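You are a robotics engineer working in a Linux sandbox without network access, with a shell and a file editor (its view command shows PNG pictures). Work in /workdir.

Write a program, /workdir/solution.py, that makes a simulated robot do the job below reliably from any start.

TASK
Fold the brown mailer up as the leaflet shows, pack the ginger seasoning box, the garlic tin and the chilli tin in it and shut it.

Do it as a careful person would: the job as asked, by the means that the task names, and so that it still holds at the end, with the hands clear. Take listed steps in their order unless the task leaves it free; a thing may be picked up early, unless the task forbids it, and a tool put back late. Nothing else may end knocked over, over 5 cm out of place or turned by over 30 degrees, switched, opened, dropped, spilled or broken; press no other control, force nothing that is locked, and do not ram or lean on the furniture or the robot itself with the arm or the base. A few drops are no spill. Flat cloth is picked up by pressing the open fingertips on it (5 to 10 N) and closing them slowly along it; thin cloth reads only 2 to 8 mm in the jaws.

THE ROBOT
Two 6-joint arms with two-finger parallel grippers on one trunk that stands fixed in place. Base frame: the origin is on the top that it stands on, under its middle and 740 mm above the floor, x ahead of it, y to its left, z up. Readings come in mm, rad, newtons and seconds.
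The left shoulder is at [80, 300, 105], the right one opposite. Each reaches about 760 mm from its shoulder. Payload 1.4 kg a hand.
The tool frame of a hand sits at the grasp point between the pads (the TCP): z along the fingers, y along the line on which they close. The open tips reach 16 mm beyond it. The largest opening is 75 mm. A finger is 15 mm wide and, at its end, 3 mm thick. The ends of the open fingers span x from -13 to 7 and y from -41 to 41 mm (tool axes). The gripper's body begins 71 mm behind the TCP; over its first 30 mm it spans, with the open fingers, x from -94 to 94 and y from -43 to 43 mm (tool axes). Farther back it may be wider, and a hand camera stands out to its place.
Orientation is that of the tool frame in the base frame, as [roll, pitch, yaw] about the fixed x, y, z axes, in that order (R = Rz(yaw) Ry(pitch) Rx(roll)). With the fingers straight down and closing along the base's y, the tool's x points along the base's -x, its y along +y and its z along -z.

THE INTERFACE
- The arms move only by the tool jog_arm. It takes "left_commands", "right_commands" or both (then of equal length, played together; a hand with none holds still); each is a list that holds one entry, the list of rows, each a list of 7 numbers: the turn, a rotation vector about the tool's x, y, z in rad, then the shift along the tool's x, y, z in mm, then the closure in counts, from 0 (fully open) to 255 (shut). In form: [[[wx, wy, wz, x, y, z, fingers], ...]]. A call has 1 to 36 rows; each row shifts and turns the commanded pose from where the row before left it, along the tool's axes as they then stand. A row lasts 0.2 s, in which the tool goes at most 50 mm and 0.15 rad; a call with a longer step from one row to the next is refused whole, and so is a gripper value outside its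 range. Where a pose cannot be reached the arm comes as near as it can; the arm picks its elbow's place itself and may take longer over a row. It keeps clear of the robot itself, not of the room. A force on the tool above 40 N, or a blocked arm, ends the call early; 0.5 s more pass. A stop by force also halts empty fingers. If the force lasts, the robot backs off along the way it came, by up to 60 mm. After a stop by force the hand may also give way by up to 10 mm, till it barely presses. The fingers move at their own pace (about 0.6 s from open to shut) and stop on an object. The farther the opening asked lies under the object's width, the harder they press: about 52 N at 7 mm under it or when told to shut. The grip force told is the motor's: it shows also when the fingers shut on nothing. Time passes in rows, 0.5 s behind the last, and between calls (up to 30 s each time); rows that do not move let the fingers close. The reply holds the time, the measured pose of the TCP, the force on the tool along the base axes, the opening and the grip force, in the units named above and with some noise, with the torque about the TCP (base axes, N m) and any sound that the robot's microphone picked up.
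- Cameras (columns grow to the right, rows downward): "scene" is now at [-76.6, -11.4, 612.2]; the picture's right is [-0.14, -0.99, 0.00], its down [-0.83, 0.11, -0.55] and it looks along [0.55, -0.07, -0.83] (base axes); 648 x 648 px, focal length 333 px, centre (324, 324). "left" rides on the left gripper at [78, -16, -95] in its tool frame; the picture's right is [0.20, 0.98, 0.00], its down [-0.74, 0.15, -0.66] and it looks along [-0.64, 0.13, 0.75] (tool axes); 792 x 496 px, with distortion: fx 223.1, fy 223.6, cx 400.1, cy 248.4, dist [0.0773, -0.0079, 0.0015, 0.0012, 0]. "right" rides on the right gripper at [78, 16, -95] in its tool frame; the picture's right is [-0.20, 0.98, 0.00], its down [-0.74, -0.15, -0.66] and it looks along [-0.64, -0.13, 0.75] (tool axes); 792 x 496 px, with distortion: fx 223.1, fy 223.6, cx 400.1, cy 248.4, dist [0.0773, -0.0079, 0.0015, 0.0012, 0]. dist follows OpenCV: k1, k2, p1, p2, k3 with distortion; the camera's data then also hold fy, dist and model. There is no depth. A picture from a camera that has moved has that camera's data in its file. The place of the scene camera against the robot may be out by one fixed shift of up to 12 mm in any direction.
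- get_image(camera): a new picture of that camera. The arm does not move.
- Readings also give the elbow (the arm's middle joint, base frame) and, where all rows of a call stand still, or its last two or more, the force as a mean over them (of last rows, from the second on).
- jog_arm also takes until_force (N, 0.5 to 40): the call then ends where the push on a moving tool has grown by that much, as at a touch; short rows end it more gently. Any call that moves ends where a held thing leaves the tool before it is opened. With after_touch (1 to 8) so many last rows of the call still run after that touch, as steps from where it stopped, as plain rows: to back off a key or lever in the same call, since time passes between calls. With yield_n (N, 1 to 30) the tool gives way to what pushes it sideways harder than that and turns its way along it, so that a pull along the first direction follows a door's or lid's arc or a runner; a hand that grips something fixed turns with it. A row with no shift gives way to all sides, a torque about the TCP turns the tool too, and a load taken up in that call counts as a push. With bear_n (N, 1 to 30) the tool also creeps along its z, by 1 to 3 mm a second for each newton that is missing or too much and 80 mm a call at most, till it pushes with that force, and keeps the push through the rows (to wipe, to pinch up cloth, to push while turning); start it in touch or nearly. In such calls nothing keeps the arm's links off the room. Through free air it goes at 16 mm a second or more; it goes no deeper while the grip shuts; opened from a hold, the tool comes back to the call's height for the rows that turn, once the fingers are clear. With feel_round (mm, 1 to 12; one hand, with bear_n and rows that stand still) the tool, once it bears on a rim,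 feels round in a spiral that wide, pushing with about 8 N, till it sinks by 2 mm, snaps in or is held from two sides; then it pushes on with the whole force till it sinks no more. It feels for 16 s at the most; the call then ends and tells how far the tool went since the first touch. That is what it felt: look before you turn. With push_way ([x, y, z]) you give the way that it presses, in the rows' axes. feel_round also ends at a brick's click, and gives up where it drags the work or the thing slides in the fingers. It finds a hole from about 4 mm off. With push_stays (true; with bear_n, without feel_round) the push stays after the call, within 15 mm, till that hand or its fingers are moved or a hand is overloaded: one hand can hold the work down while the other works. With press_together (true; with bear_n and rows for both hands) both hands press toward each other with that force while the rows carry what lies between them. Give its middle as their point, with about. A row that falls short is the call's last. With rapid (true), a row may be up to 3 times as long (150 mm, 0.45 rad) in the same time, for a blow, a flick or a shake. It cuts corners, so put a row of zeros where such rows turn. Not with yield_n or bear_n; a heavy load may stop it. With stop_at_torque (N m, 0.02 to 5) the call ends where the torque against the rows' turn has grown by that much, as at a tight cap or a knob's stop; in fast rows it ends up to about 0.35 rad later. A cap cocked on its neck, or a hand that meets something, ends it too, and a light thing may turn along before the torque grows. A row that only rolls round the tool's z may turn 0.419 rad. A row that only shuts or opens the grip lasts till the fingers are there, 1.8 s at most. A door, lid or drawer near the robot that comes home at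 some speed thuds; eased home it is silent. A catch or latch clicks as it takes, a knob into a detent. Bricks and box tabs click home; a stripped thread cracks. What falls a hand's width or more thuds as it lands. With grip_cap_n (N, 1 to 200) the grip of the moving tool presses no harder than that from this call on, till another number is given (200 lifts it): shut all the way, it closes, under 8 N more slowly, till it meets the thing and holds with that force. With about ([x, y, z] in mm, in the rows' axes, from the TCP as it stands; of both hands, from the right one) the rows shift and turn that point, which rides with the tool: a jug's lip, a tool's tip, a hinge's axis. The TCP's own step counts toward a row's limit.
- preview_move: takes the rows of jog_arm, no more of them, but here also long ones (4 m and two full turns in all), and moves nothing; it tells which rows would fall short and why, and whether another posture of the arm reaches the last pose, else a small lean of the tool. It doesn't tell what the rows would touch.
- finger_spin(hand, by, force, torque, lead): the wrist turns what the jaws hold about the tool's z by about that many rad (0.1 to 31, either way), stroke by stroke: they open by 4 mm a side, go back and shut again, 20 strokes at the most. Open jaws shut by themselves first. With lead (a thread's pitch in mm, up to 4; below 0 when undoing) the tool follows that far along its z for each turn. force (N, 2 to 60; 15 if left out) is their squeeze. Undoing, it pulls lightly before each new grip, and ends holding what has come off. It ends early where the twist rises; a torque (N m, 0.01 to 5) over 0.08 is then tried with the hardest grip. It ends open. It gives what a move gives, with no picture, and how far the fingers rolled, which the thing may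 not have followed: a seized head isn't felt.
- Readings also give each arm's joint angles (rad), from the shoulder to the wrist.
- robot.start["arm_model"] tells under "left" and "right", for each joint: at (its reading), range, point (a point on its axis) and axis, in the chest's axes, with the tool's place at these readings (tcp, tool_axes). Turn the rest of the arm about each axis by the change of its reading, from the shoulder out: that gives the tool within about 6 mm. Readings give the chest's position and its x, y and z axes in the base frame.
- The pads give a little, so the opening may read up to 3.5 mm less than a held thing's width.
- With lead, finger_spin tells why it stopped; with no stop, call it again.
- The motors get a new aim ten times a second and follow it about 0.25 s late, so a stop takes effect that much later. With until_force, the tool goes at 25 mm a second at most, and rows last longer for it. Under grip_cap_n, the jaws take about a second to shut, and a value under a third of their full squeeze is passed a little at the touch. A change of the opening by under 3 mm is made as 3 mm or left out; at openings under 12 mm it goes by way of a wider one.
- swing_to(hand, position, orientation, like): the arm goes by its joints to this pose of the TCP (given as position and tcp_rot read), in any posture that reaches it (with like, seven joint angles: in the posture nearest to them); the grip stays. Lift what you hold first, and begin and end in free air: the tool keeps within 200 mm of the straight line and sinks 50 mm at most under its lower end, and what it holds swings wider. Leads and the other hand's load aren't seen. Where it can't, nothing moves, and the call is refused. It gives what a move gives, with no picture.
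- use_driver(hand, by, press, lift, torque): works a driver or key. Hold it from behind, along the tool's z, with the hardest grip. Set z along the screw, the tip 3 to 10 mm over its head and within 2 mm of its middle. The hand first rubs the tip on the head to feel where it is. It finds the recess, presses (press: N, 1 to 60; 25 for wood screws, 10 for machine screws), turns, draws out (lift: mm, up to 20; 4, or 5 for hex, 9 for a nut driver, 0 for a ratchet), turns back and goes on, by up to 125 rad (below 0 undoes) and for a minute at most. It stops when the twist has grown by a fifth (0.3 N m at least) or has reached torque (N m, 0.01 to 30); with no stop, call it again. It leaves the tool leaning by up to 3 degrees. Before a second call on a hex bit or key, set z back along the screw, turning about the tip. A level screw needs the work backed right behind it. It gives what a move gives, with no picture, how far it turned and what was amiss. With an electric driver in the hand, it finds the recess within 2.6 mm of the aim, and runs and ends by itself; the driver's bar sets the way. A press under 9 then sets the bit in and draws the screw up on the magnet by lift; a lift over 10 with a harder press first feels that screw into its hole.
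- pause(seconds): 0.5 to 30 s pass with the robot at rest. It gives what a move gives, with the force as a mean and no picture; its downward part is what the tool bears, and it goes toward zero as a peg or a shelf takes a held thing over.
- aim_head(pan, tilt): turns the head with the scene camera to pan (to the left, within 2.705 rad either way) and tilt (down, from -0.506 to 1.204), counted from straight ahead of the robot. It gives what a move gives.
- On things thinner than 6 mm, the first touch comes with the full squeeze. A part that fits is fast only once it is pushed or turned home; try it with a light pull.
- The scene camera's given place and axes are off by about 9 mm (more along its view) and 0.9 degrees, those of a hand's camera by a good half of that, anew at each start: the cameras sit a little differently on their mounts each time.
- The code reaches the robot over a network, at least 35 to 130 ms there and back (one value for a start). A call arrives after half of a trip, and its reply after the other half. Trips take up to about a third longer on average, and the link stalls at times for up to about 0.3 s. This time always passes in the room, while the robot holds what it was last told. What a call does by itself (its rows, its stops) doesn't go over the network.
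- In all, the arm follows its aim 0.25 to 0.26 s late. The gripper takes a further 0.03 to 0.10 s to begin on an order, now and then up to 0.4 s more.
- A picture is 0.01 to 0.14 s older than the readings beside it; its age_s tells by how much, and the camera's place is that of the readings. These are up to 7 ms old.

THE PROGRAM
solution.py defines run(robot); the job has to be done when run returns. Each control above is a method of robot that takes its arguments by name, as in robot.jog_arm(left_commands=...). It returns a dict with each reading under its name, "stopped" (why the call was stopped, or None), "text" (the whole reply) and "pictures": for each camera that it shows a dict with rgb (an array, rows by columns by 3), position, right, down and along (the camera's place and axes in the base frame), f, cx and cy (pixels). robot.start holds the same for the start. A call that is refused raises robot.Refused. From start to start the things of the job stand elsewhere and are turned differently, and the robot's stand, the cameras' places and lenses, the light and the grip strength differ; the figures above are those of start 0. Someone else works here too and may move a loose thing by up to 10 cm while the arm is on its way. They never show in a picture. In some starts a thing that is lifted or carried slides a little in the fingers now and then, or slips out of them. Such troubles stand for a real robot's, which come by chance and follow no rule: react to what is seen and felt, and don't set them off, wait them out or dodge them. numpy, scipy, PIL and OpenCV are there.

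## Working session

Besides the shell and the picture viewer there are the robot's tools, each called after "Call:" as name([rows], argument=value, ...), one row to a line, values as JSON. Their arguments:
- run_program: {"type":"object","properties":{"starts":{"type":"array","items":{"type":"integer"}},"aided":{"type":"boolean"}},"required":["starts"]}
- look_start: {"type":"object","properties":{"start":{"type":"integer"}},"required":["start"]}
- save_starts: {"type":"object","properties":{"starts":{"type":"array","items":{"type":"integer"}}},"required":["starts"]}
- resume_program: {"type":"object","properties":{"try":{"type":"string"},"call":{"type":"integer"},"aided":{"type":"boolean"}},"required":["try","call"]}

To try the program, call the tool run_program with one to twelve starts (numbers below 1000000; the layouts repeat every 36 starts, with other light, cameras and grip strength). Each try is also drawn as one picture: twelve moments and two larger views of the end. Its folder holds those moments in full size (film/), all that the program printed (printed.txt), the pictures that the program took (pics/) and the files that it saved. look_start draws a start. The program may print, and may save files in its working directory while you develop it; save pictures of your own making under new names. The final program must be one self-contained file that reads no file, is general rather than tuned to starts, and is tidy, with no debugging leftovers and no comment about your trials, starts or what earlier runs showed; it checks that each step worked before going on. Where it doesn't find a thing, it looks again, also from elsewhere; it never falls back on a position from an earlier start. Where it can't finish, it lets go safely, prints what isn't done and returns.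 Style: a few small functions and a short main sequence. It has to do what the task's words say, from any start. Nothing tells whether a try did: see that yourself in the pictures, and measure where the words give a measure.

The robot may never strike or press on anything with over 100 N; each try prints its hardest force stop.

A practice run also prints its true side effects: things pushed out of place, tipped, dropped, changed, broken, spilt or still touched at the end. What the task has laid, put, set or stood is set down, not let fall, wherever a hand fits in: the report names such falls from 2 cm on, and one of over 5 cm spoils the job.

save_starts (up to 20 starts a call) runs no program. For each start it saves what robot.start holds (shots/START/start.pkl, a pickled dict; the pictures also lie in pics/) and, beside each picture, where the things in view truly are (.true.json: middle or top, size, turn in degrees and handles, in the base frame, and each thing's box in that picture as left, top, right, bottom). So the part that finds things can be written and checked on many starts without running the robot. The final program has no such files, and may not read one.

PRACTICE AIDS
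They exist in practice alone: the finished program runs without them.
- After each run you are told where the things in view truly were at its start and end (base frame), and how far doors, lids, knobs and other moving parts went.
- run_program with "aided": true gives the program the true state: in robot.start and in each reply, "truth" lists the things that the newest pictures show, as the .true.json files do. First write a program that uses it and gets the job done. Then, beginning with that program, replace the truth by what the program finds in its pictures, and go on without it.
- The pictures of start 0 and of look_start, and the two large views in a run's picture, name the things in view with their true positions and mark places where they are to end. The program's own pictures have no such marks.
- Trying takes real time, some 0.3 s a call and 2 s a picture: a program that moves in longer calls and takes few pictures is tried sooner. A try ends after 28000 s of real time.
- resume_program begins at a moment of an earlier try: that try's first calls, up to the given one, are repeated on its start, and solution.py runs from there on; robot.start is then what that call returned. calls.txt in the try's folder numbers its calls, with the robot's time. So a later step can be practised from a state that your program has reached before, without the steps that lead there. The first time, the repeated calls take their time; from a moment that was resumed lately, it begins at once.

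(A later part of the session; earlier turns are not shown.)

View /workdir/out/a.png

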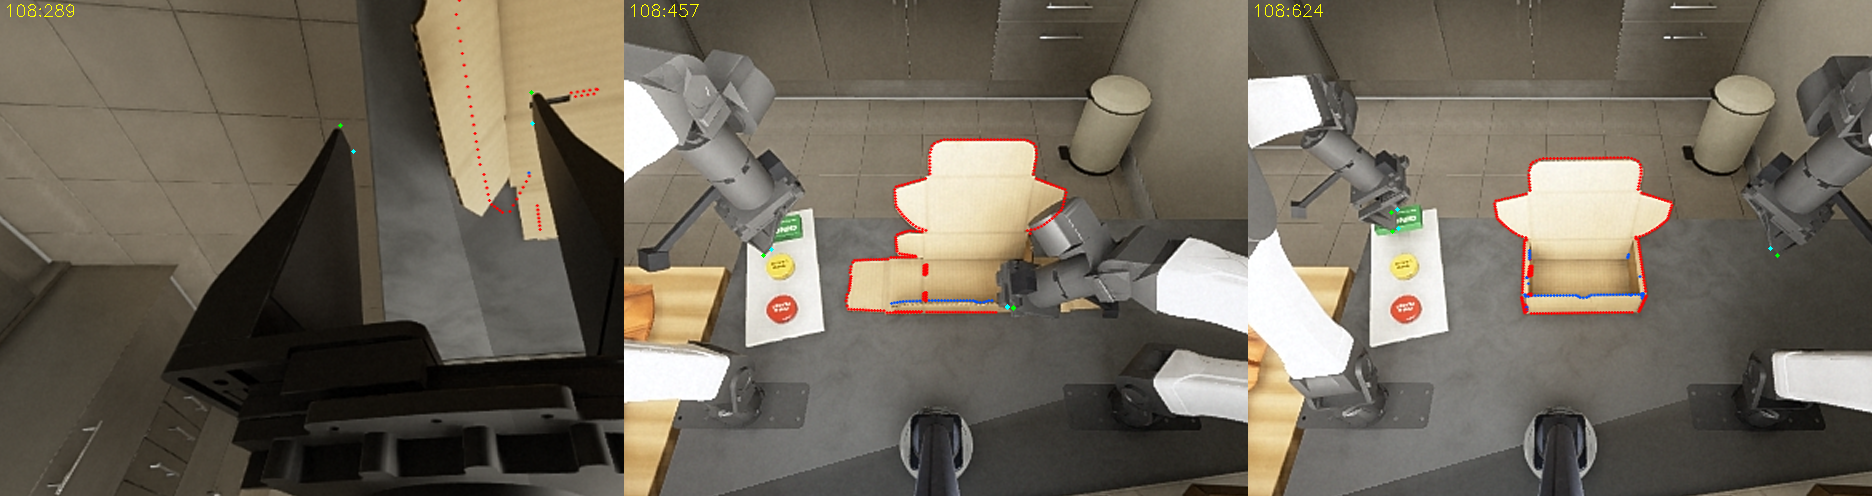

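```bash
cd /workdir; wc src/*.py; cat src/c_box.py src/d_view.py
```

```text
   65   211  1592 src/a_geometry.py
  138   996  6429 src/b_arm.py
  172  1109  8069 src/c_box.py
  295  2121 16057 src/d_view.py
  283  1824 14768 src/e_rig.py
  622  3902 29598 src/f_skills.py
  209  1005  8066 src/g_main.py
    2     8    66 src/z_dev.py
 1786 11176 84645 total
# ---------------------------------------------------------------- the mailer
# Flat coordinates in mm: u toward the front wall, v along it, origin in the middle of the base.

CARD = 3.0
BOARD_TOP = 8.0
BOARD_CORNERS = np.array([(along, across, 0) for along in (-140, 140) for across in (-65, 65)], float)
# Size, colour, the place along the box where it goes, and the lean and camera side of the hand there.
Goods = namedtuple('Goods', 'width length hues saturation place lean side')
GOODS = {'ginger': Goods(48, 85, (75, 170), 0.2, 0, 22, 0),
         'garlic': Goods(50, 50, (41, 68), 0.45, 50, 22, -90),
         'chilli': Goods(50, 50, (-15, 18), 0.45, -50, 15, -90)}


def mirrored(half):
    return half + [(u, -v) for u, v in half[::-1]]


def make_panels():
    """Each panel as (parent, point on its crease, way from the crease to its free edge, outline)."""
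    panels = {
        'base': (None, (0, 0), (1, 0), mirrored([(56.5, 98.3), (-56.5, 98.3)])),
        'front': ('base', (56.5, 0), (1, 0),
                  mirrored([(110, 3), (113, 8), (120, 10), (120, 96.3), (56.5, 96.3)])),
        'back': ('base', (-56.5, 0), (-1, 0), mirrored([(-56.5, 96.3), (-119.5, 96.3)])),
        'lid': ('back', (-119.5, 0), (-1, 0), mirrored([(-119.5, 87.4), (-230, 87.4)])),
        'tuck': ('lid', (-230, 0), (-1, 0), mirrored([(-230, 82.7), (-264, 82.7), (-280, 78), (-287, 63)])),
    }
    ear = [(59.6, 95), (118, 95), (116.3, 123), (102, 148.2), (62.5, 148.2), (59.6, 146)]
    wing = [(-122.7, 87.4), (-128.5, 106), (-136, 116), (-152.4, 130.8), (-170, 141.7), (-204.6, 141.7),
            (-224, 87.4)]
    edge = [(51, 230.4), (41.7, 230.4), (39.7, 233.1), (19.9, 233.1), (17.9, 230.4)]
    for s, name in ((1, '+'), (-1, '-')):
        parts = {
            'front ear': ('front', 95, ear),
            'back ear': ('back', 95, [(-u, v) for u, v in ear]),
            'outer': ('base', 98.3, [(58.1, 98.3), (58.1, 161.3), (-58.1, 161.3), (-58.1, 98.3)]),
            'top': ('outer' + name, 161.3, [(54.2, 161.3), (54.2, 168.2), (-54.2, 168.2), (-54.2, 161.3)]),
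            'inner': ('top' + name, 168.2,
                      [(54.2, 168.2)] + edge + [(-u, v) for u, v in edge[::-1]] + [(-54.2, 168.2)]),
            'wing': ('lid', 87.4, wing)}
        for part, (parent, crease, outline) in parts.items():
            panels[part + name] = (parent, (0, s * crease), (0, s), [(u, s * v) for u, v in outline])
    return {name: (parent, vec(*point, CARD / 2), vec(*way, 0), np.array(outline, float))
            for name, (parent, point, way, outline) in panels.items()}


PANELS = make_panels()
NAMES = list(PANELS)
SLOTS = [np.array([(u - 11.8, v - 2.6), (u + 11.8, v - 2.6), (u + 11.8, v + 2.6), (u - 11.8, v + 2.6)])
         for u in (-29.9, 29.9) for v in (-92.4, 92.4)]


def panel_map():
    """The index of the panel at each mm of the flat blank, from (-300, -250) on; -1 where there is none."""
    labels = np.full((450, 500), -1, np.int32)
    for label, outline in [*enumerate(p[3] for p in PANELS.values()), *((-1, slot) for slot in SLOTS)]:
        cv2.fillPoly(labels, [np.int32((outline[:, ::-1] + (250, 300)) * 16)], label, shift=4)
    return labels


def edge_points():
    """Points along all edges: place, tangent, outward normal, panel, and whether the edge is a crease."""
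    rows = []
    for index, outline, hole in [*((i, p[3], 1) for i, p in enumerate(PANELS.values())),
                                 *((0, slot, -1) for slot in SLOTS)]:
        _, point, way, _ = PANELS[NAMES[index]]
        ahead = np.roll(outline, -1, 0)
        sense = hole * np.sign(np.sum(outline[:, 0] * ahead[:, 1] - outline[:, 1] * ahead[:, 0]))
        for a, b in zip(outline, ahead):
            length = np.linalg.norm(b - a)
            t = (b - a) / max(length, 1e-6)
            n = sense * vec(t[1], -t[0])
            count = int(length / (5 if hole > 0 else 3))
            for s in (np.arange(count) + 0.5) / max(count, 1):
                p = a + (b - a) * s
                crease = index > 0 and abs((p - point[:2]) @ way[:2]) < 0.1
                child = hole > 0 and any(parent == NAMES[index] and abs((p - q[:2]) @ w[:2]) < 2
                                         for parent, q, w, _ in PANELS.values())
                if not child:
                    rows.append([*p, CARD / 2, *t, 0, *n, 0, index, crease])
    rows = np.array(rows)
    return rows[:, :3], rows[:, 3:6], rows[:, 6:9], rows[:, 9].astype(int), rows[:, 10] > 0


LABELS = panel_map()
EDGE_PLACE, EDGE_TANGENT, EDGE_NORMAL, EDGE_PANEL, EDGE_CREASE = edge_points()


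class Box:
    """The mailer's state: x, y, heading of its front and the angle of each crease (mm, degrees)."""

    def __init__(self, x, y, front):
        self.state = np.r_[x, y, front, np.zeros(len(NAMES) - 1)]

    def __getitem__(self, name):
        return self.state[2 + NAMES.index(name)]

    def __setitem__(self, name, angle):
        self.state[2 + NAMES.index(name)] = angle

    @property
    def middle(self):
        return vec(*self.state[:2], 0)

    def bent(self, angles):
        """A copy with some creases at other angles."""
        other = Box(0, 0, 0)
        other.state = self.state.copy()
        for name, angle in angles.items():
            other[name] = angle
        return other

    def at(self, u, v, z, panel='base'):
        """Where a point of the flat blank now is; z is 0 on a panel's outer face."""
        R, t = (part[NAMES.index(panel)] for part in panel_poses(self.state))
        return t + R @ vec(u, v, z)

    def way(self, u, v, z, panel='base'):
        return unit(self.at(u, v, z, panel) - self.at(0, 0, 0, panel))

    def holds(self, points):
        """Which points lie over the floor between the walls."""
        return (abs((points - self.middle) @ turn(Z, self.state[2]))[..., :2] < (50, 88)).all(-1)

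    def cloud(self):
        """Points all over the card."""
        cells = np.argwhere(LABELS[::16, ::16] >= 0) * 16
        flat = np.vstack([EDGE_PLACE[::2], np.column_stack([cells - (300, 250), np.zeros(len(cells))])])
        Rs, ts = (part[np.r_[EDGE_PANEL[::2], LABELS[tuple(cells.T)]]] for part in panel_poses(self.state))
        return np.einsum('nij,nj->ni', Rs, flat) + ts


class Board(namedtuple('Board', 'middle length')):
    """The board that the goods stand on: the middle of its top, and the heading of its length."""

    def cloud(self):
        """Points all over it, and over the strip that the goods take up."""
        flat = [(along, across, 18 * (abs(along) < 120 and abs(across) < 45))
                for along in np.linspace(-140, 140, 29) for across in np.linspace(-65, 65, 13)]
        return self.middle + flat @ turn(Z, self.length).T

    @property
    def right_end(self):
        return self.cloud()[:, 1].min()

    def height_at(self, point):
        """The height of what a thing stands on at a point."""
        return BOARD_TOP * (abs((point - self.middle) @ turn(Z, self.length))[:2] < BOARD_CORNERS[-1, :2]).all()


def panel_poses(state):
    """Rotation and shift of each panel from flat coordinates into the base frame."""
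    Rs, ts = [turn(Z, state[2])], [vec(*state[:2], 0)]
    for (parent, point, way, _), angle in zip(list(PANELS.values())[1:], state[3:]):
        i, R = NAMES.index(parent), turn(vec(way[1], -way[0], 0), angle)
        Rs.append(Rs[i] @ R)
        ts.append(ts[i] + Rs[i] @ (point - R @ point))
    return np.array(Rs), np.array(ts)


def card_along(poses, origin, points, skip):
    """For rays from origin through points, the share of the way at which they first meet card."""
    Rs, ts = poses
    o = np.einsum('pji,pj->pi', Rs, origin - ts)
    d = np.einsum('pji,nj->npi', Rs, points - origin)
    s = (CARD / 2 - o[:, 2]) / np.where(abs(d[..., 2]) < 1e-9, 1e-9, d[..., 2])
    cell = np.clip(o[:, :2] + d[..., :2] * s[..., None] + (300.5, 250.5), 0, (449, 499)).astype(int)
    index = np.arange(len(Rs))
    hit = (LABELS[cell[..., 0], cell[..., 1]] == index) & (s > 0) & (index != skip[:, None])
    return np.where(hit, s, np.inf).min(1)


# ---------------------------------------------------------------- seeing

FINGER = np.array([(8, -1, 18), (8, 5, 18), (-15, -1, 10), (9, 1, -70), (9, 28, -70), (9, 27, -50),
                   (-70, 1, -55), (-70, 27, -55)], float)
BODY = np.array([(x, y, z) for x in (-90, 8) for y in (-50, 50) for z in (-110, -60)], float)
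MAST = np.array([(-z / 4, 0, z, 55 if z < 40 else 30) for z in range(0, 400, 25)], float)


class View:
    """A picture with its camera's pose, and a mask of what the robot itself hides in it."""

    def __init__(self, picture, place, axes, arms=()):
        self.rgb, self.place, self.axes = picture['rgb'], place, axes
        self.f = vec(picture['f'], picture.get('fy', picture['f']))
        self.centre = vec(picture['cx'], picture['cy'])
        self.lens = picture.get('dist', np.zeros(5))
        smooth = cv2.GaussianBlur(self.rgb.astype(np.float32), (0, 0), 0.7)
        self.light = np.log(smooth.sum(2) + 30)
        brown = smooth[..., 0] - smooth[..., 2]
        self.brown = brown / max(np.percentile(brown, 95), 25)
        self.hidden = np.zeros(self.rgb.shape[:2], np.uint8)
        self.hide(np.vstack([MAST] + [arm.balls(arm.q, arm.gap) * (1, 1, 1, 1.1) for arm in arms]), arms)

    def project(self, points, place=None, axes=None):
        local = (points - (self.place if place is None else place)) @ (self.axes if axes is None else axes).T
        x, y = (local[..., i] / np.maximum(local[..., 2], 1e-3) for i in (0, 1))
        k1, k2, p1, p2, _ = self.lens
        r2 = np.minimum(x * x + y * y, 5.0)
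        k = 1 + k1 * r2 + k2 * r2 * r2
        return np.stack([x * k + 2 * p1 * x * y + p2 * (r2 + 2 * x * x),
                         y * k + p1 * (r2 + 2 * y * y) + 2 * p2 * x * y], -1).clip(-9, 9) * self.f + self.centre

    def hide(self, balls, arms):
        shapes = [vec(*middle) + radius * unit(np.array([(x, y, z) for x in (-1, 0, 1) for y in (-1, 0, 1)
                                                   for z in (-1, 0, 1)], float))
                  for *middle, radius in balls if np.linalg.norm(self.place - middle) > 150]
        for arm in arms:
            p, R = arm.pose()
            shapes += [p + part @ R.T for part in
                       (BODY, *((FINGER + Y * arm.gap / 2) * (1, s, 1) for s in (1, -1)))]
        for corners in shapes:
            if ((corners - self.place) @ self.axes[2]).min() > 5:
                cv2.fillConvexPoly(self.hidden, cv2.convexHull(np.int32(self.project(corners))), 1)
        self.hidden = cv2.dilate(self.hidden, np.ones((7, 7)))

    def shows(self, points, pixels):
        inside = ((pixels > 3) & (pixels < vec(*self.hidden.shape[::-1]) - 4)).all(-1)
        return (inside & ((points - self.place) @ self.axes[2] > 20)
                & (self.sample(self.hidden, pixels, 0) == 0))

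    @staticmethod
    def sample(image, pixels, order=1):
        return map_coordinates(image, [pixels[..., 1], pixels[..., 0]], order=order, mode='nearest')


def outline(view, state, chosen=slice(None)):
    """The box's visible edges in a view: panel, flat place, pixel, outward normal, and card behind or not."""
    poses = Rs, ts = panel_poses(state)
    panel, crease = EDGE_PANEL[chosen], EDGE_CREASE[chosen]
    R = Rs[panel]
    place, tangent, normal = (np.einsum('nij,nj->ni', R, a[chosen])
                              for a in (EDGE_PLACE, EDGE_TANGENT, EDGE_NORMAL))
    place += ts[panel]
    sight = unit(view.place - place)
    facing, side = (sight * R[:, :, 2]).sum(1), (sight * normal).sum(1)
    flat = EDGE_PLACE[chosen] - Z * (CARD / 2 * np.sign(facing * side))[:, None]
    edge = np.einsum('nij,nj->ni', R, flat) + ts[panel]
    across = unit(np.cross(tangent, sight))
    across *= np.sign((across * normal).sum(1, keepdims=True) + 1e-9)
    pixel = view.project(edge)
    along = unit(view.project(edge + 0.5 * tangent) - pixel)[:, ::-1] * (1, -1)
    along *= np.sign(((view.project(edge + 0.5 * across) - pixel) * along).sum(1, keepdims=True) + 1e-9)
    distance = np.linalg.norm(view.place - place, axis=1)
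    beyond = card_along(poses, view.place, edge + 2.5 * across, panel)
    seen = (view.shows(edge, pixel) & ((card_along(poses, view.place, edge - across, panel) - 1) * distance > -4)
            & (abs(beyond - 1) * distance > 6) & (abs((tangent * sight).sum(1)) < 0.95)
            & (~crease | (state[2 + panel] > 30)))
    return panel[seen], flat[seen], pixel[seen], along[seen], np.isfinite(beyond)[seen]


def edge_strength(view, pixel, normal, on_card, reach):
    """How much the picture looks like an edge of the card at each step along the normals."""
    steps = np.arange(-reach - 1, reach + 1.01, 0.5)
    at = pixel[:, None] + steps[:, None] * normal[:, None]
    brown, light = view.sample(view.brown, at), view.sample(view.light, at)
    strength = np.where(on_card[:, None], 2 * abs(light[:, :-4] - light[:, 4:]), brown[:, :-4] - brown[:, 4:])
    return steps[2:-2], strength * (view.sample(view.hidden, at[:, 2:-2], 0) == 0)


def match_edges(view, state, reach):
    """Visible edge points with the pixel at which the picture shows them, and how many were looked for."""
    panel, flat, pixel, normal, on_card = outline(view, state)
    steps, strength = edge_strength(view, pixel, normal, on_card, reach)
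    best = np.clip((strength * np.exp(-0.8 * (steps / reach) ** 2)).argmax(1), 1, len(steps) - 2)
    a, b, c = (strength[np.arange(len(best)), best + k] for k in (-1, 0, 1))
    offset = steps[best] + 0.5 * np.clip(0.5 * (a - c) / (a - 2 * b + c - 1e-6), -1, 1)
    found = b > 0.12
    return panel[found], flat[found], (pixel + offset[:, None] * normal)[found], normal[found], len(found)


def fit(views, state, spread, camera_spreads, reaches):
    """Fits the box's state and each camera's pose to the edges in the views.

    The spreads tell how far each may be off. Gives the state and the share of edge points that match."""
    free = np.flatnonzero(spread)
    poses = [(view.place, view.axes) for view in views]
    scale = np.r_[spread[free], np.repeat(camera_spreads, 3)]
    x, start = np.zeros(len(scale)), state.copy()

    def unpack(x):
        now = start.copy()
        now[free] += x[:len(free)]
        return now, [(place + d[:3], axes @ rot(np.radians(d[3:])))
                     for (place, axes), d in zip(poses, x[len(free):].reshape(-1, 6))]

    def residuals(x):
        now, cameras = unpack(x)
        Rs, ts = panel_poses(now)
        return np.concatenate([x / scale] + [
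            0.5 * ((view.project(np.einsum('nij,nj->ni', Rs[panel], flat) + ts[panel], *camera) - pixel)
                   * normal).sum(1)
            for view, camera, (panel, flat, pixel, normal, _) in zip(views, cameras, matches)])

    for reach in reaches:
        matches = [match_edges(view, state, reach) for view in views]
        x = solve(residuals, x, (reach / 4, max(reach / 12, 0.3)), slice(len(x), None))
        state, cameras = unpack(x)
        for view, camera in zip(views, cameras):
            view.place, view.axes = camera
    good = np.sum(abs(residuals(x)[len(x):]) < 0.6)
    return state, good / max(sum(m[4] for m in matches), 1), good


def search_place(view, state, shift, swivel):
    """Slides and turns the box's silhouette to where it best parts brown from what is not brown."""
    panel, flat, _, normal, on_card = outline(view, state)
    (Rs, ts), middle, across = panel_poses(state), vec(*state[:2], 0), (1.5 + shift / 50) * normal[~on_card]
    points = (np.einsum('nij,nj->ni', Rs[panel], flat) + ts[panel] - middle)[~on_card]
    steps = np.linspace(-shift, shift, 2 * int(1.5 * shift ** 0.5) + 1)
    offsets, found = np.array([(x, y, 0) for x in steps for y in steps]), []
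    for angle in np.linspace(-swivel, swivel, 11):
        at = view.project(points @ turn(Z, angle).T + middle + offsets[:, None])
        step = (view.sample(view.brown, at - across) - view.sample(view.brown, at + across)).clip(-0.3, 0.5)
        score = (step * (view.sample(view.hidden, at, 0) == 0)).sum(1)
        found.append((score.max(), *offsets[score.argmax(), :2], angle))
    return state + np.r_[max(found)[1:], np.zeros(16)]


def locate_camera(view, state):
    """How well a hand's camera finds its own pose by the blank's edges, and that place and those axes."""
    seeming, found = search_place(view, state, 45, 6), []
    R = turn(Z, state[2] - seeming[2])
    for view.place, view.axes in ((view.place, view.axes),
                                  (vec(*state[:2], 0) + R @ (view.place - vec(*seeming[:2], 0)), view.axes @ R.T)):
        _, share, matched = fit([view], state, np.zeros(19), (20, 5), (30, 25, 15, 15, 8, 4, 2.5))
        found.append((share * (matched > 80), view.place, view.axes))
    return max(found, key=lambda f: f[0])


def edge_score(views, state):
    """How well the box's edges, in a state, lie on edges in the views."""
    strengths = [edge_strength(view, *outline(view, state)[2:], 1)[1].max(1) for view in views]
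    return (np.concatenate(strengths).clip(0, 0.35) - 0.17).sum()


def measure(views, box, doubts, shift=25):
    """The box's state in the views (the scene first), and the share of its edges that are found.

    The doubts give the range of angles in which a crease is sought afresh; all others are taken as near."""
    spread = np.r_[15, 15, 5, np.full(16, 2.5)]
    spread[[2 + NAMES.index(name) for name in doubts]] = 10
    cameras = [(0.3, 0.05)] + [(1, 0.25)] * (len(views) - 1)
    box = box.bent({})
    for reaches in ((6, 4), (3, 2.5)):
        if reaches[0] > 3:
            box.state = search_place(views[0], box.state, shift, 5 + shift / 4)
        for name, (low, high) in doubts.items():
            angles, expected = np.arange(low, high + 1, 3), box[name]
            box[name] = max(angles, key=lambda a: edge_score(views, box.bent({name: a}).state) - abs(a - expected) / 300)
        box.state, share, _ = fit(views, box.state, spread, cameras, reaches)
    return box.state, share


def table_map(view, height, step=5.0, area=((-200, 620), (-700, 760))):
    """The picture laid on a level plane: the points, their colours and whether each is in sight."""
    x, y = np.meshgrid(*(np.arange(*span, step) for span in area), indexing='ij')
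    points = np.dstack([x, y, 0 * x + height])
    pixels = view.project(points)
    colours = cv2.remap(view.rgb, *np.float32(pixels).transpose(2, 0, 1), cv2.INTER_LINEAR)
    return points, np.float32(colours), view.shows(points, pixels)


def warmth(colours):
    return (colours[..., 0] - colours[..., 2]) / (colours.sum(-1) + 20)


def best_placing(evidence, points, shape, headings):
    """Lays a shape (a square mask about its origin) over a map: best score, place and heading."""
    found, middle = [], (len(shape) - 1) / 2
    for degrees in headings:
        turned = cv2.warpAffine(shape, cv2.getRotationMatrix2D((middle, middle), degrees, 1), shape.shape)
        ring = cv2.dilate(turned, np.ones((9, 9))) - turned
        kernel = turned / turned.sum() - ring / ring.sum()
        score = cv2.filter2D(evidence, -1, kernel, borderType=cv2.BORDER_CONSTANT)
        found.append((score.max(), *points.reshape(-1, 3)[score.argmax(), :2], degrees))
    return max(found)


def fit_blank(view, state):
    """The blank's state near a given one, for a scene camera whose own place is in doubt, and how well it fits."""
    return fit([view], state, np.r_[60, 60, 20, np.zeros(16)], (9, 0.9), (10, 6, 4, 3))[:2]


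def find_blank(view):
    """The flat blank in a picture of the scene camera, or None."""
    points, colours, seen = table_map(view, CARD)
    warm = warmth(colours)
    warm -= np.median(warm[seen & (abs(points[..., 0] - 150) < 150)].clip(max=np.percentile(warm[seen], 40)))
    shape = np.float32(np.pad(LABELS >= 0, ((25, 176), (75, 76)))[::5, ::5])
    evidence = np.float32((np.clip(warm / 0.15, 0, 1) - 0.5) * seen)
    _, *placing = best_placing(evidence, points, shape, range(-180, 180, 4))
    box = Box(*placing)
    box.state, share = fit_blank(view, box.state)
    return box if share > 0.6 else None


def find_table_edge(view):
    """The x of the table's front edge, where its grey gives way to the warmer floor."""
    points, colours, seen = table_map(view, 0, 2.0)
    warm = np.where(seen & (abs(points[..., 1] + 30) < 420), warmth(colours), np.nan)
    rows = np.flatnonzero(abs(points[:, 0, 0] - 400) < 130)
    steps = [np.nanmedian(warm[i + 1:i + 6].mean(0) - warm[i - 5:i].mean(0)) for i in rows]
    return points[rows[np.nanargmax(steps)], 0, 0]


def find_table_end(view):
    """The y of the table's right end, where its grey gives way to a paler wall; far off if none shows."""
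    points, colours, seen = table_map(view, 0, 2.0, ((140, 320), (-700, -340)))
    pale, warm = np.log(colours.sum(-1) + 20), warmth(colours)
    fair = seen[:, :-6] & seen[:, 6:] & (warm[:, 6:] < warm[:, :-6] + 0.03)
    steps = np.percentile(fair * (pale[:, :-6] - pale[:, 6:]), 70, axis=0)
    return points[0, steps.argmax() + 3, 1] if steps.max() > 0.2 else -700.0


def tinted(colours, hues, least):
    hue, saturation, value = cv2.split(cv2.cvtColor(colours / 255, cv2.COLOR_RGB2HSV))
    return ((hue - hues[0]) % 360 < hues[1] - hues[0]) & (saturation > least) & (value > 0.15)


def find_goods(view, name, floor=BOARD_TOP):
    """Where one of the goods stands on a floor of some height, and the heading of its length; or None."""
    goods, step = GOODS[name], 2.0
    points, colours, seen = table_map(view, floor + 12, step, ((-80, 470), (-400, 760)))
    mask = cv2.morphologyEx(np.uint8(tinted(colours, goods.hues, goods.saturation) & seen), cv2.MORPH_CLOSE, np.ones((7, 7)))
    found = []
    for contour in cv2.findContours(mask, cv2.RETR_EXTERNAL, cv2.CHAIN_APPROX_NONE)[0]:
        hull = cv2.convexHull(contour)[:, 0]
        if len(hull) > 3 and cv2.dilate(np.uint8(~seen), np.ones((3, 3)))[hull[:, 1], hull[:, 0]].mean() < 0.1:
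            flat = np.float32(points[hull[:, 1], hull[:, 0], :2])
            middle, sides, angle = cv2.minAreaRect(flat)
            misfit = abs(vec(*sorted(sides)) - 3 - (goods.width, goods.length)).max()
            found.append((misfit, *middle, angle + 90 * (sides[1] > sides[0])))
    if found and min(found)[0] < 14:
        _, x, y, angle = min(found)
        return vec(x, y, floor), angle
    return None


def shows_packed(view, box, name):
    """Whether a good part of one of the goods shows between the box's walls."""
    goods, step = GOODS[name], 2.0
    points, colours, seen = table_map(view, 18, step, box.middle[:2, None] + (-120, 120))
    colours = colours[seen & box.holds(points)][None]
    if not colours.size:
        return False
    cast = np.median(cv2.cvtColor(colours / 255, cv2.COLOR_RGB2HSV)[..., 0]).clip(28, 42) - 37
    return tinted(colours, goods.hues + cast, goods.saturation).sum() * step ** 2 > 0.35 * goods.width * goods.length


def find_board(view, near):
    """The middle of the white board near a point and the heading of its length, by its edges; or None."""
    points, colours, seen = table_map(view, BOARD_TOP, 3.0, near[:2, None] + (-300, 300))
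    plain = cv2.erode(np.float32(seen & (np.ptp(colours, axis=-1) < 0.4 * colours.max(-1))), np.ones((5, 5)))
    slopes = np.float32(np.gradient(cv2.GaussianBlur(np.log(colours.min(-1) + 10), (0, 0), 1)))
    slopes *= plain / (np.hypot(*slopes) + 0.03)
    found = []
    for degrees in range(0, 180, 2):
        corners = cv2.convexHull(np.int32(((BOARD_CORNERS @ turn(Z, degrees).T)[:, 1::-1] / 3 + 55) * 16))
        shape = cv2.fillConvexPoly(np.zeros((111, 111), np.uint8), corners, 255, cv2.LINE_AA, 4)
        rim = np.float32(np.gradient(shape / 255))
        score = sum(cv2.filter2D(a, -1, b, borderType=cv2.BORDER_CONSTANT) for a, b in zip(slopes, rim))
        score *= (np.linalg.norm(points - near, axis=-1) < 130) / np.hypot(*rim).sum()
        found.append((score.max(), score.argmax(), degrees))
    score, index, degrees = max(found)
    return Board(points.reshape(-1, 3)[index], degrees) if score > 0.38 else None
```

```bash
cd /workdir; cat src/e_rig.py src/g_main.py
```

```text
# ---------------------------------------------------------------- moving

TIP = 16.0
OPEN, SHUT = 75.0, 0.0
DETOURS = np.array([(0, 0, 0), (0, 0, 50), (0, 50, 0), (0, 50, 50), (60, 0, 20), (-40, 40, 0), (0, 0, 100), (0, 100, 0),
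                    (0, 90, 90), (50, 50, 50), (-40, 90, 40), (100, 0, 60), (30, -60, 50)], float)


def lean(toward, degrees, camera):
    """Tool axes: fingers down with the camera on the given side, then leant to point toward a way."""
    return turn(unit(np.cross(toward, Z)), degrees) @ frame(-Z, camera)


def tip_at(point, R, opening, finger=0):
    """The goal that puts one fingertip (+1, -1: on that side of the tool's y; 0: their middle) at a point."""
    return point - R @ vec(0, finger * opening / 2, TIP), R, opening


class Rig:
    """The robot, moved in true poses."""

    def __init__(self, robot):
        self.robot = robot
        self.arms = {hand: Arm(hand, robot.start) for hand in HANDS}
        self.box = self.board = None
        self.holder = None  # the hand that has the front wall
        self.picked = None  # the goal at which the left hand took up what it carries
        self.wall = -np.inf
        self.sightings = []
        self.scene_error = np.zeros(3), np.eye(3)
        self.clicks = 0

    def take(self, reply):
        for arm in self.arms.values():
            arm.read(reply)
        self.clicks += reply['text'].count('click')
        return reply

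    def recover(self, reply):
        """After a stop the robot aims near where it is; a swing on the spot makes that aim known."""
        for hand, arm in self.arms.items():
            arm.told, arm.slack = arm.reading, True
            try:
                self.robot.swing_to(hand=hand, position=reply[hand + '_position'],
                                    orientation=reply[hand + '_tcp_rot'], like=reply[hand + '_joint angles'])
            except self.robot.Refused:
                pass

    def play(self, plans, hold=0, **options):
        """Runs each hand's list of (joint angles, opening). Gives why it ended early, or None."""
        done, count = 0, max(map(len, plans.values())) + hold
        while done < count:
            batch = range(done, min(done + 36, count))
            slack = {hand: [(arm.aim, arm.opening)] for hand, arm in self.arms.items() if arm.slack}
            rows = {hand + '_commands': [[self.arms[hand].row(*plan[min(i, len(plan) - 1)]) for i in batch]]
                    for hand, plan in {**slack, **plans}.items()}
            reply = self.take(self.robot.jog_arm(**rows, **options))
            stopped, done = reply['stopped'], batch.stop
            for arm in self.arms.values():
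                arm.slack = False
            if stopped:
                self.recover(reply)
            if stopped and 'left the tool' in stopped:
                row = re.search(r'row (\d+)', stopped)
                done = min(batch.start + int(row[1]) if row else done, count - 1)
            elif stopped or 'out of reach' in reply['text']:
                for hand in plans:
                    self.arms[hand].forget_aim()
                return stopped or 'out of reach'
        return None

    def move(self, paths, pace=30, **options):
        """Takes each hand through its goals (place, axes, opening) in straight lines, pace mm to a row."""
        plans = {hand: [] for hand in paths}
        last = {hand: self.arms[hand].goal for hand in paths}
        for goals in zip(*paths.values()):
            steps = {hand: (p - last[hand][0], log(last[hand][1].T @ R), opening - last[hand][2])
                     for hand, (p, R, opening) in zip(paths, goals)}
            count = 1 + int(max(max(np.linalg.norm(shift), 330 * np.linalg.norm(spin), abs(change) / 2)
                                for shift, spin, change in steps.values()) / pace)
            for hand, (shift, spin, change) in steps.items():
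                p, R, opening = last[hand]
                for s in np.arange(1, count + 1) / count:
                    q, room = self.arms[hand].joints(p + shift * s, R @ rot(spin * s))
                    if room < 0:
                        raise Failed(f'the {hand} arm cannot reach {np.round(p + shift * s)}')
                    plans[hand].append((q, opening + change * s))
            last = dict(zip(paths, goals))
        return self.play(plans, **options)

    def leave(self, hand, goals, pace=30, **options):
        """Takes a hand away from the work, and goes on more slowly after a stop."""
        for slower in (1, 2, 3):
            if not self.move({hand: goals}, pace / slower, **options):
                return
        raise Failed(f'the {hand} hand is caught')

    def gaps(self, hand, plan, things):
        """How far the arm stays from some things, and from the wall beside the table, at each step of a plan."""
        balls = np.array([self.arms[hand].balls(*step)[7:] for step in plan])
        points = cKDTree(np.vstack([[-1000 * Z]] + [thing.cloud() for thing in things if thing]))
        return (np.minimum(points.query(balls[..., :3])[0], balls[..., 1] - self.wall) - balls[..., 3]).min(1)

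    def route(self, hand, goal, floor, detour):
        """A plan by the joints that is shifted by a detour on its way, and how much nearer it comes to things."""
        arm, (p, R, opening) = self.arms[hand], goal
        p0, R0, _ = last = arm.goal
        corners, room = zip(*(arm.joints(*pose) for pose in ((p0 + detour, R0), (p + detour, R), (p, R))))
        if room[-1] < 0:
            raise Failed(f'the {hand} arm cannot reach {np.round(p)}')
        corners = [arm.aim, *corners]
        fine = [arm.pose(a + (b - a) * s) for a, b in zip(corners, corners[1:])
                for s in np.linspace(0, 1, 2 + int(60 * abs(b - a).max()))]
        for place, _ in fine:
            place[2] = max(place[2], min(floor, p[2], p0[2]))
        plan = []
        for (place, axes), (ahead, then) in zip(fine, fine[1:]):
            if np.linalg.norm(ahead - last[0]) > 36 or np.linalg.norm(log(then.T @ last[1])) > 0.115:
                plan.append((arm.joints(place, axes)[0], opening))
                last = place, axes
        plan.append((corners[-1], opening))
        gaps = np.minimum(20, self.gaps(hand, [(arm.aim, arm.opening), *plan], (self.box, self.board)))
        return plan, min(gaps) - min(gaps[0], gaps[-1]) - 100 * (detour.any() and min(room) < 0.02)

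    def swing(self, goals, floor=60):
        """Takes each hand to its goal round what is in the way, with the tool no lower than floor."""
        plans = {}
        for hand, goal in goals.items():
            routes = []
            for detour in DETOURS * (1, SIDE[hand], 1):
                plan, gap = self.route(hand, goal, floor, detour)
                if gap > max((best for _, best in routes), default=-np.inf):
                    free = self.allows(hand, [q for q, _ in plan[::-1 - len(plan) // 30][::-1]])
                    routes.append((plan, gap - 200 * (not free)))
                if routes[-1][1] > -2:
                    break
            plans[hand] = max(routes, key=lambda route: route[1])[0]
            self.arms[hand].trim /= 2
        if self.play(plans, hold=1):
            raise Failed('an arm has met something on its way')

    def reach(self, hand, goals, tolerance, pace=15):
        """Moves a hand through free air, and pushes its joints the last bit to their aim."""
        arm = self.arms[hand]
        if self.move({hand: goals}, pace, hold=2) and np.linalg.norm(arm.pose()[0] - goals[-1][0]) > 12:
            raise Failed(f'the {hand} hand does not get to its place')
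        for _ in range(3):
            (p, R), (aim, axes, _) = arm.pose(), arm.goal
            if np.linalg.norm(p - aim + TIP * (R - axes)[:, 2]) < tolerance:
                break
            arm.trim = np.clip(arm.trim + 0.8 * (arm.aim - arm.q), -0.03, 0.03)
            self.play({hand: [(arm.aim, arm.opening)]}, hold=1)

    def allows(self, hand, joints):
        """Whether the robot lets the arm take these joint angles one after another."""
        arm = self.arms[hand]
        lead_in = np.linspace(arm.aim, joints[0], 2 + int(abs(joints[0] - arm.aim).max() / 1.3))[1:-1]
        poses = [arm.told] + [fk(hand, q)[:2] for q in (*lead_in, *joints)]
        rows = [[*map(float, log(R0.T @ R)), *map(float, R0.T @ (p - p0)), 128]
                for (p0, R0), (p, R) in zip(poses, poses[1:])]
        short = re.search(r'short: row [\d, ]*?(\d+) \(', self.robot.preview_move(**{hand + '_commands': [rows]})['text'])
        return not short or int(short[1]) <= len(lead_in)

    def can(self, hand, goals, margin=0.04, avoid=None, by=-3):
        """Whether the arm can take these poses, off its joints' ends and clear of the robot, the wall and the board."""
        joints, room = zip(*(self.arms[hand].joints(p, R) for p, R, _ in goals))
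        plan = [(q, opening) for q, (_, _, opening) in zip(joints, goals)]
        return (min(room) > margin and min(self.gaps(hand, plan, avoid or [self.board])) > by
                and self.allows(hand, joints))

    def choose(self, hand, paths, **demands):
        """The first of some paths that the arm can follow."""
        for goals in paths:
            if self.can(hand, goals, **demands):
                return goals
        raise Failed(f'the {hand} arm finds no way to reach the place')

    def view(self, camera):
        picture = self.robot.get_image(camera=camera)['pictures'][camera]
        if camera in HANDS:
            return View(picture, *self.arms[camera].camera(), self.arms.values())
        shift, twist = self.scene_error
        axes = np.array([picture[k] for k in ('right', 'down', 'along')])
        return View(picture, picture['position'] + shift, twist @ axes, self.arms.values())

    def aim_head(self, point):
        self.take(self.robot.aim_head(pan=float(np.arctan2(point[1], point[0] + 100)), tilt=float(
            np.clip(np.arctan2(610, np.hypot(point[0] + 80, point[1])), 0, 1.2))))

    def park(self, *hands):
        self.swing({hand: (vec(300, 300 * SIDE[hand], 300), lean(X, 45, -X), OPEN) for hand in hands}, 150)


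# ---------------------------------------------------------------- calibrating

def survey_poses(rig, hand, box, count):
    """Poses with widely differing wrist angles from which the hand camera sees the blank."""
    arm, random, found, chosen = rig.arms[hand], np.random.default_rng(0), [], []
    middle = box.middle + Y * SIDE[arm.hand] * np.clip(-SIDE[arm.hand] * box.middle[1] - 100, 0, 150)
    for _ in range(4000):
        p = middle + random.uniform((-90, -160, 80), (120, 160, 190))
        R = lean(heading(random.uniform(0, 360)), random.uniform(0, 48), heading(random.uniform(0, 360)))
        q, room = arm.joints(p, R)
        place, axes = arm.camera(q)
        wrist = p + R @ WRIST
        if (room > 0.2 and q[1] > -0.2 and axes[2, 2] < -0.5 and wrist[1] * SIDE[arm.hand] > -60
                and min(np.hypot(*point[:2]) for point in (p, place, wrist)) > 160
                and np.hypot(*(wrist - base_of(arm.hand))[:2]) > 170
                and np.linalg.norm(place - axes[2] * place[2] / axes[2, 2] - middle) < 110):
            found.append((q, (p, R, OPEN)))
    while found and len(chosen) < count:
        found.sort(key=lambda a: min((np.linalg.norm(a[0] - b[0]) for b in chosen), default=0))
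        q, goal = found.pop()
        if rig.can(hand, [goal], avoid=(box, rig.board), by=20):
            chosen.append((q, goal))
    return [goal for _, goal in sorted(chosen, key=lambda a: a[0][5])]


def adjust(rig, box):
    """Fits both arms' errors and the blank's place to where the hand cameras found themselves."""
    places = 1 + max(sighting[0] for sighting in rig.sightings)

    def residuals(x):
        for arm, error in zip(rig.arms.values(), x[:30].reshape(2, 15)):
            arm.set_error(error)
        parts = [x[:30] / np.tile(ARM_ERROR, 2)]
        for index, hand, q, state, place, axes in rig.sightings:
            shift = x[30 + 3 * index:][:3]
            middle, R = vec(*state[:2], 0), turn(Z, shift[2])
            p, A = rig.arms[hand].camera(q)
            parts += [(middle + R @ (place - middle) + vec(*shift[:2], 0) - p) / 0.9,
                      np.degrees(log(A.T @ axes @ R.T)) / 0.3]
        return np.concatenate(parts + [x[30:] / 50])

    x = solve(residuals, np.zeros(30 + 3 * places), (100, 10, 4, 2, 2), slice(30, None))
    box.state[:3] = rig.sightings[-1][3][:3] + x[-3:]
    return np.median(abs(residuals(x)[30:]))


def survey(rig, box, hand, count, index):
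    """Looks at the blank from several poses of a hand. Gives where the camera found itself each time."""
    sightings = []
    for goal in survey_poses(rig, hand, box, count):
        rig.swing({hand: goal}, 100)
        share, place, axes = locate_camera(rig.view(hand), box.state)
        if share > 0.7:
            sightings.append((index, hand, rig.arms[hand].q, box.state.copy(), place, axes))
    rig.park(hand)
    return sightings


def calibrate(rig, box, hands, count=7):
    """Learns the errors of the arms and the cameras on the blank. Tells whether it lay still and was seen well."""
    index = 1 + max((sighting[0] for sighting in rig.sightings), default=-1)
    before = fit_blank(rig.view('scene'), box.state)[0]
    found = [survey(rig, box, hand, count, index) for hand in hands]
    if min(map(len, found)) < count // 2 or any(abs(fit_blank(rig.view('scene'), box.state)[0] - before)[:3] > (4, 4, 1.5)):
        return False
    rig.sightings += sum(found, [])
    if adjust(rig, box) > 2:
        raise Failed('the pictures of the blank do not agree')
    rig.scene_error = np.zeros(3), np.eye(3)
    view = rig.view('scene')
    place, axes = view.place, view.axes
    share = fit([view], box.state, np.zeros(19), (9, 0.9), (20, 10, 6, 4, 3))[1]
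    rig.scene_error = view.place - place, view.axes @ axes.T
    return share > 0.6


def look(rig, box, doubts, *hands):
    """Measures the mailer anew. The doubts give, for creases that were worked, the least, likely and most angle."""
    box.state = box.bent({name: likely for name, (_, likely, _) in doubts.items()}).state
    ranges, found = {name: (low, high) for name, (low, _, high) in doubts.items()}, []
    loose = {name: (max(box[name] - 45, -25), min(box[name] + 45, 110)) for name in ('front', 'back', 'lid')}
    for shift, sought in ((25, ranges), (120, ranges), (25, {**loose, **ranges})):
        found.append(measure([rig.view(camera) for camera in ('scene', *hands)], box, sought, shift))
        if found[-1][1] > 0.75:
            break
    state, share = max(found, key=lambda f: f[1])
    if share < 0.5:
        raise Failed('the mailer does not look as it should')
    box.state = state



# ---------------------------------------------------------------- the job

class Site:
    """Where the mailer is worked on, and where the board lay at first."""

    x = y = least = overhang = home = None

    def at(self, y):
        """A state with the front wall toward the robot, kept far enough from the wall for the right elbow."""
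        return vec(self.x, max(y, self.least), 180)


def work(rig, box, hand, skill, crease, likely, least, *others):
    """Lets a hand work on a crease until a look shows it folded far enough."""
    for _ in range(3):
        start = box[crease]
        if start >= least:
            return
        try:
            skill(rig, box, hand)
        except Failed as why:
            print(f'Trying the {crease} again:', why)
            withdraw(rig, hand)
        stand_by(rig, box, hand)
        look(rig, box, {crease: (min(start, 0) - 10, likely, likely + 25), **dict(others)}, hand)
    if box[crease] < least:
        raise Failed(f'the {crease} will not fold')


def get_ready(rig):
    """Finds the blank and learns the robot's errors on it."""
    rig.park(*HANDS)
    for aim in ((300, 0), (300, 0), (250, 200), (250, -200), (200, 0)):
        rig.aim_head(aim)
        box = rig.box = find_blank(rig.view('scene'))
        if box:
            rig.aim_head((300, 0))
            rig.wall = find_table_end(rig.view('scene')) - 4
            if calibrate(rig, box, HANDS if box.state[1] < -40 else ['left']):
                return box
    raise Failed('the blank is not found')


def shift_board(rig, place):
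    for _ in range(4):
        drag_board(rig, place)
        if np.linalg.norm(rig.board.middle - place) < 16:
            return
    raise Failed('the board will not slide')


def make_room(rig, box, site):
    """Settles on a place for folding, with the lid over the table's edge, and draws the board out of the way."""
    edge = find_table_edge(rig.view('scene'))
    seek_board(rig, seek(rig, 'garlic')[0])
    site.home = site.home or rig.board
    if rig.board.right_end < 176:
        shift_board(rig, vec(min(315, edge - 52), rig.board.middle[1] + 192 - rig.board.right_end, BOARD_TOP))
    site.x, site.y = min(278, edge - 68), np.clip(rig.board.right_end - 260, -80, -15)
    site.least = rig.wall + 430
    site.overhang = vec(max(edge - 100, 242), *site.at(site.y)[1:])
    rig.park('left')


def lay_out(rig, box, site):
    """Raises the front wall, and takes the blank by it to the place for folding."""
    hand = 'left' if box.state[1] > -40 else 'right'
    look(rig, box, {})
    for _ in range(9):
        if box['front'] > 43:
            break
        lever(rig, box, hand, 'front', sorted(((-45, 0), (45, 0)), key=lambda spot: box.at(56, spot[0], 0)[0]), (45, 35))
        look(rig, box, {'front': (0, box['front'] + 18, 80)}, hand)
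    else:
        raise Failed('the front wall will not rise')
    for _ in range(8):
        off = box.state[:3] - site.overhang
        if np.hypot(*off[:2]) > 14 or abs((off[2] + 180) % 360 - 180) > 4:
            carry(rig, box, hand, site.overhang + (-5, 0, 0))
            look(rig, box, {'front': (30, box['front'], 80)}, hand)
            continue
        box.state[2] %= 360
        rig.park(*HANDS)
        if calibrate(rig, box, HANDS, 5):
            return
        look(rig, box, {})
    raise Failed('the blank does not get to the place for folding')


def raise_back_wall(rig, box, site):
    ears = [('back ear' + sign, (-45, -28, 5)) for sign in '+-']
    work(rig, box, 'left', lambda *_: fold_back(rig, box), 'back', 90, 78, ('lid', (-20, -6, 10)), *ears)


def fold_ears(rig, box, site, hand):
    hold_front(rig, box, OTHER[hand], 78, site.at(site.y))
    work(rig, box, hand, fold_front_ear, 'front ear' + SIGN[hand], 89, 65)
    work(rig, box, hand, fold_back_ear, 'back ear' + SIGN[hand], 84, 62, ('back', (60, 77, 100)))


def roll_side(rig, box, site, hand):
    """Rolls a side wall over its ears, till its tabs click."""
    beside, sign = rig.board.right_end, SIGN[hand]
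    y = np.clip(beside - 320, -130, site.y) if hand == 'left' else np.clip(beside - 230, -40, 0)
    for _ in range(2):
        hold_front(rig, box, OTHER[hand], 89, site.at(y))
        work(rig, box, hand, raise_back, 'back', 91, 85)
        raise_side(rig, box, hand)
        roll_over(rig, box, hand)
        clicked = latch_side(rig, box, hand)
        stand_by(rig, box, hand)
        box.state = box.bent({'top' + sign: 88, 'inner' + sign: 92, 'front ear' + sign: 90, 'back ear' + sign: 90}).state
        rolled = {} if clicked else {'top' + sign: (0, 45, 100), 'inner' + sign: (0, 60, 140)}
        look(rig, box, {'outer' + sign: (0, 90, 100), **rolled}, hand)
        if clicked and box['outer' + sign] > 80:
            return
    raise Failed(f'the {hand} side wall does not stay')


def pack(rig, box, site, name):
    release_front(rig, box)
    pick(rig, name, seek(rig, name, rig.board.middle))
    put(rig, box, name)
    from_above = rig.view('left')
    stand_by(rig, box, 'left')
    look(rig, box, {})
    if not (shows_packed(from_above, box, name) or shows_packed(rig.view('scene'), box, name)):
        raise Failed(f'the {name} does not show in the box')


def fold_flaps(rig, box, site, hand):
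    """Folds the lid's wing on a hand's side, and with the right hand the tuck flap before it."""
    if hand == 'right':
        hold_front(rig, box, 'left', 89, site.at(45))
        work(rig, box, hand, fold_tuck, 'tuck', 71, 55)
    else:
        hold_front(rig, box, 'right', 89, vec(site.x - 5, -35, 180))
    work(rig, box, hand, fold_wing, 'wing' + SIGN[hand], 94, 84)


def line_up(rig, box, site):
    hold_front(rig, box, 'right', 89, vec(site.x - 8, 30, 180))
    release_front(rig, box)


def shut(rig, box, site):
    """Shuts the lid with the wings and the tuck flap inside."""
    holder = hold_rim(rig, box, 'right')
    look(rig, box, {})
    work(rig, box, 'left', press_lid, 'lid', 48, 30)
    work(rig, box, 'left', tuck_in, 'lid', 88, 82, ('tuck', (55, 90, 100)))
    let_go(rig, 'right', holder)
    stand_by(rig, box, 'right')
    look(rig, box, {'lid': (20, 90, 100)}, *HANDS)
    if box['lid'] < 82:
        raise Failed('the lid does not stay shut')


def tidy(rig, box, site):
    """Draws the board back to where it lay."""
    if np.linalg.norm(rig.board.middle - site.home.middle) > 30:
        in_the_way = box.cloud()[:, 1].max() - site.home.right_end
        if in_the_way > 0:
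            push_right(rig, box, in_the_way)
        seek_board(rig, rig.board.middle)
        shift_board(rig, site.home.middle + 18 * unit(rig.board.middle - site.home.middle))


STEPS = [(make_room,), (lay_out,), (raise_back_wall,), (fold_ears, 'right'), (fold_ears, 'left'),
         (roll_side, 'left'), (roll_side, 'right'), *((pack, name) for name in GOODS),
         (fold_flaps, 'right'), (fold_flaps, 'left'), (line_up,), (shut,), (tidy,)]


def free_hands(rig):
    """Sets down what is carried, lets go with both hands and takes them out of the way."""
    put_back(rig)
    rig.holder = None
    for hand in HANDS:
        withdraw(rig, hand)
    rig.park(*HANDS)


def attempt(rig, site, step, *what):
    """Runs a step. After a mishap it frees the hands, looks again and begins the step anew."""
    box = rig.box
    for again in range(5):
        try:
            if again:
                free_hands(rig)
                look(rig, box, {'front': (box['front'] - 35, box['front'], box['front'] + 15)})
            return step(rig, box, site, *what)
        except (Failed, rig.robot.Refused) as why:
            print('Trouble at', step.__name__, *what, '-', why)
    raise Failed(' '.join((step.__name__, *what, 'and what comes after it')))


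def run(robot):
    rig, site = Rig(robot), Site()
    try:
        get_ready(rig)
        for step in STEPS:
            attempt(rig, site, *step)
        print('The mailer is folded, packed and shut.')
    except (Failed, robot.Refused) as why:
        print('Not done:', why)
        with suppress(Failed, robot.Refused):
            free_hands(rig)
```

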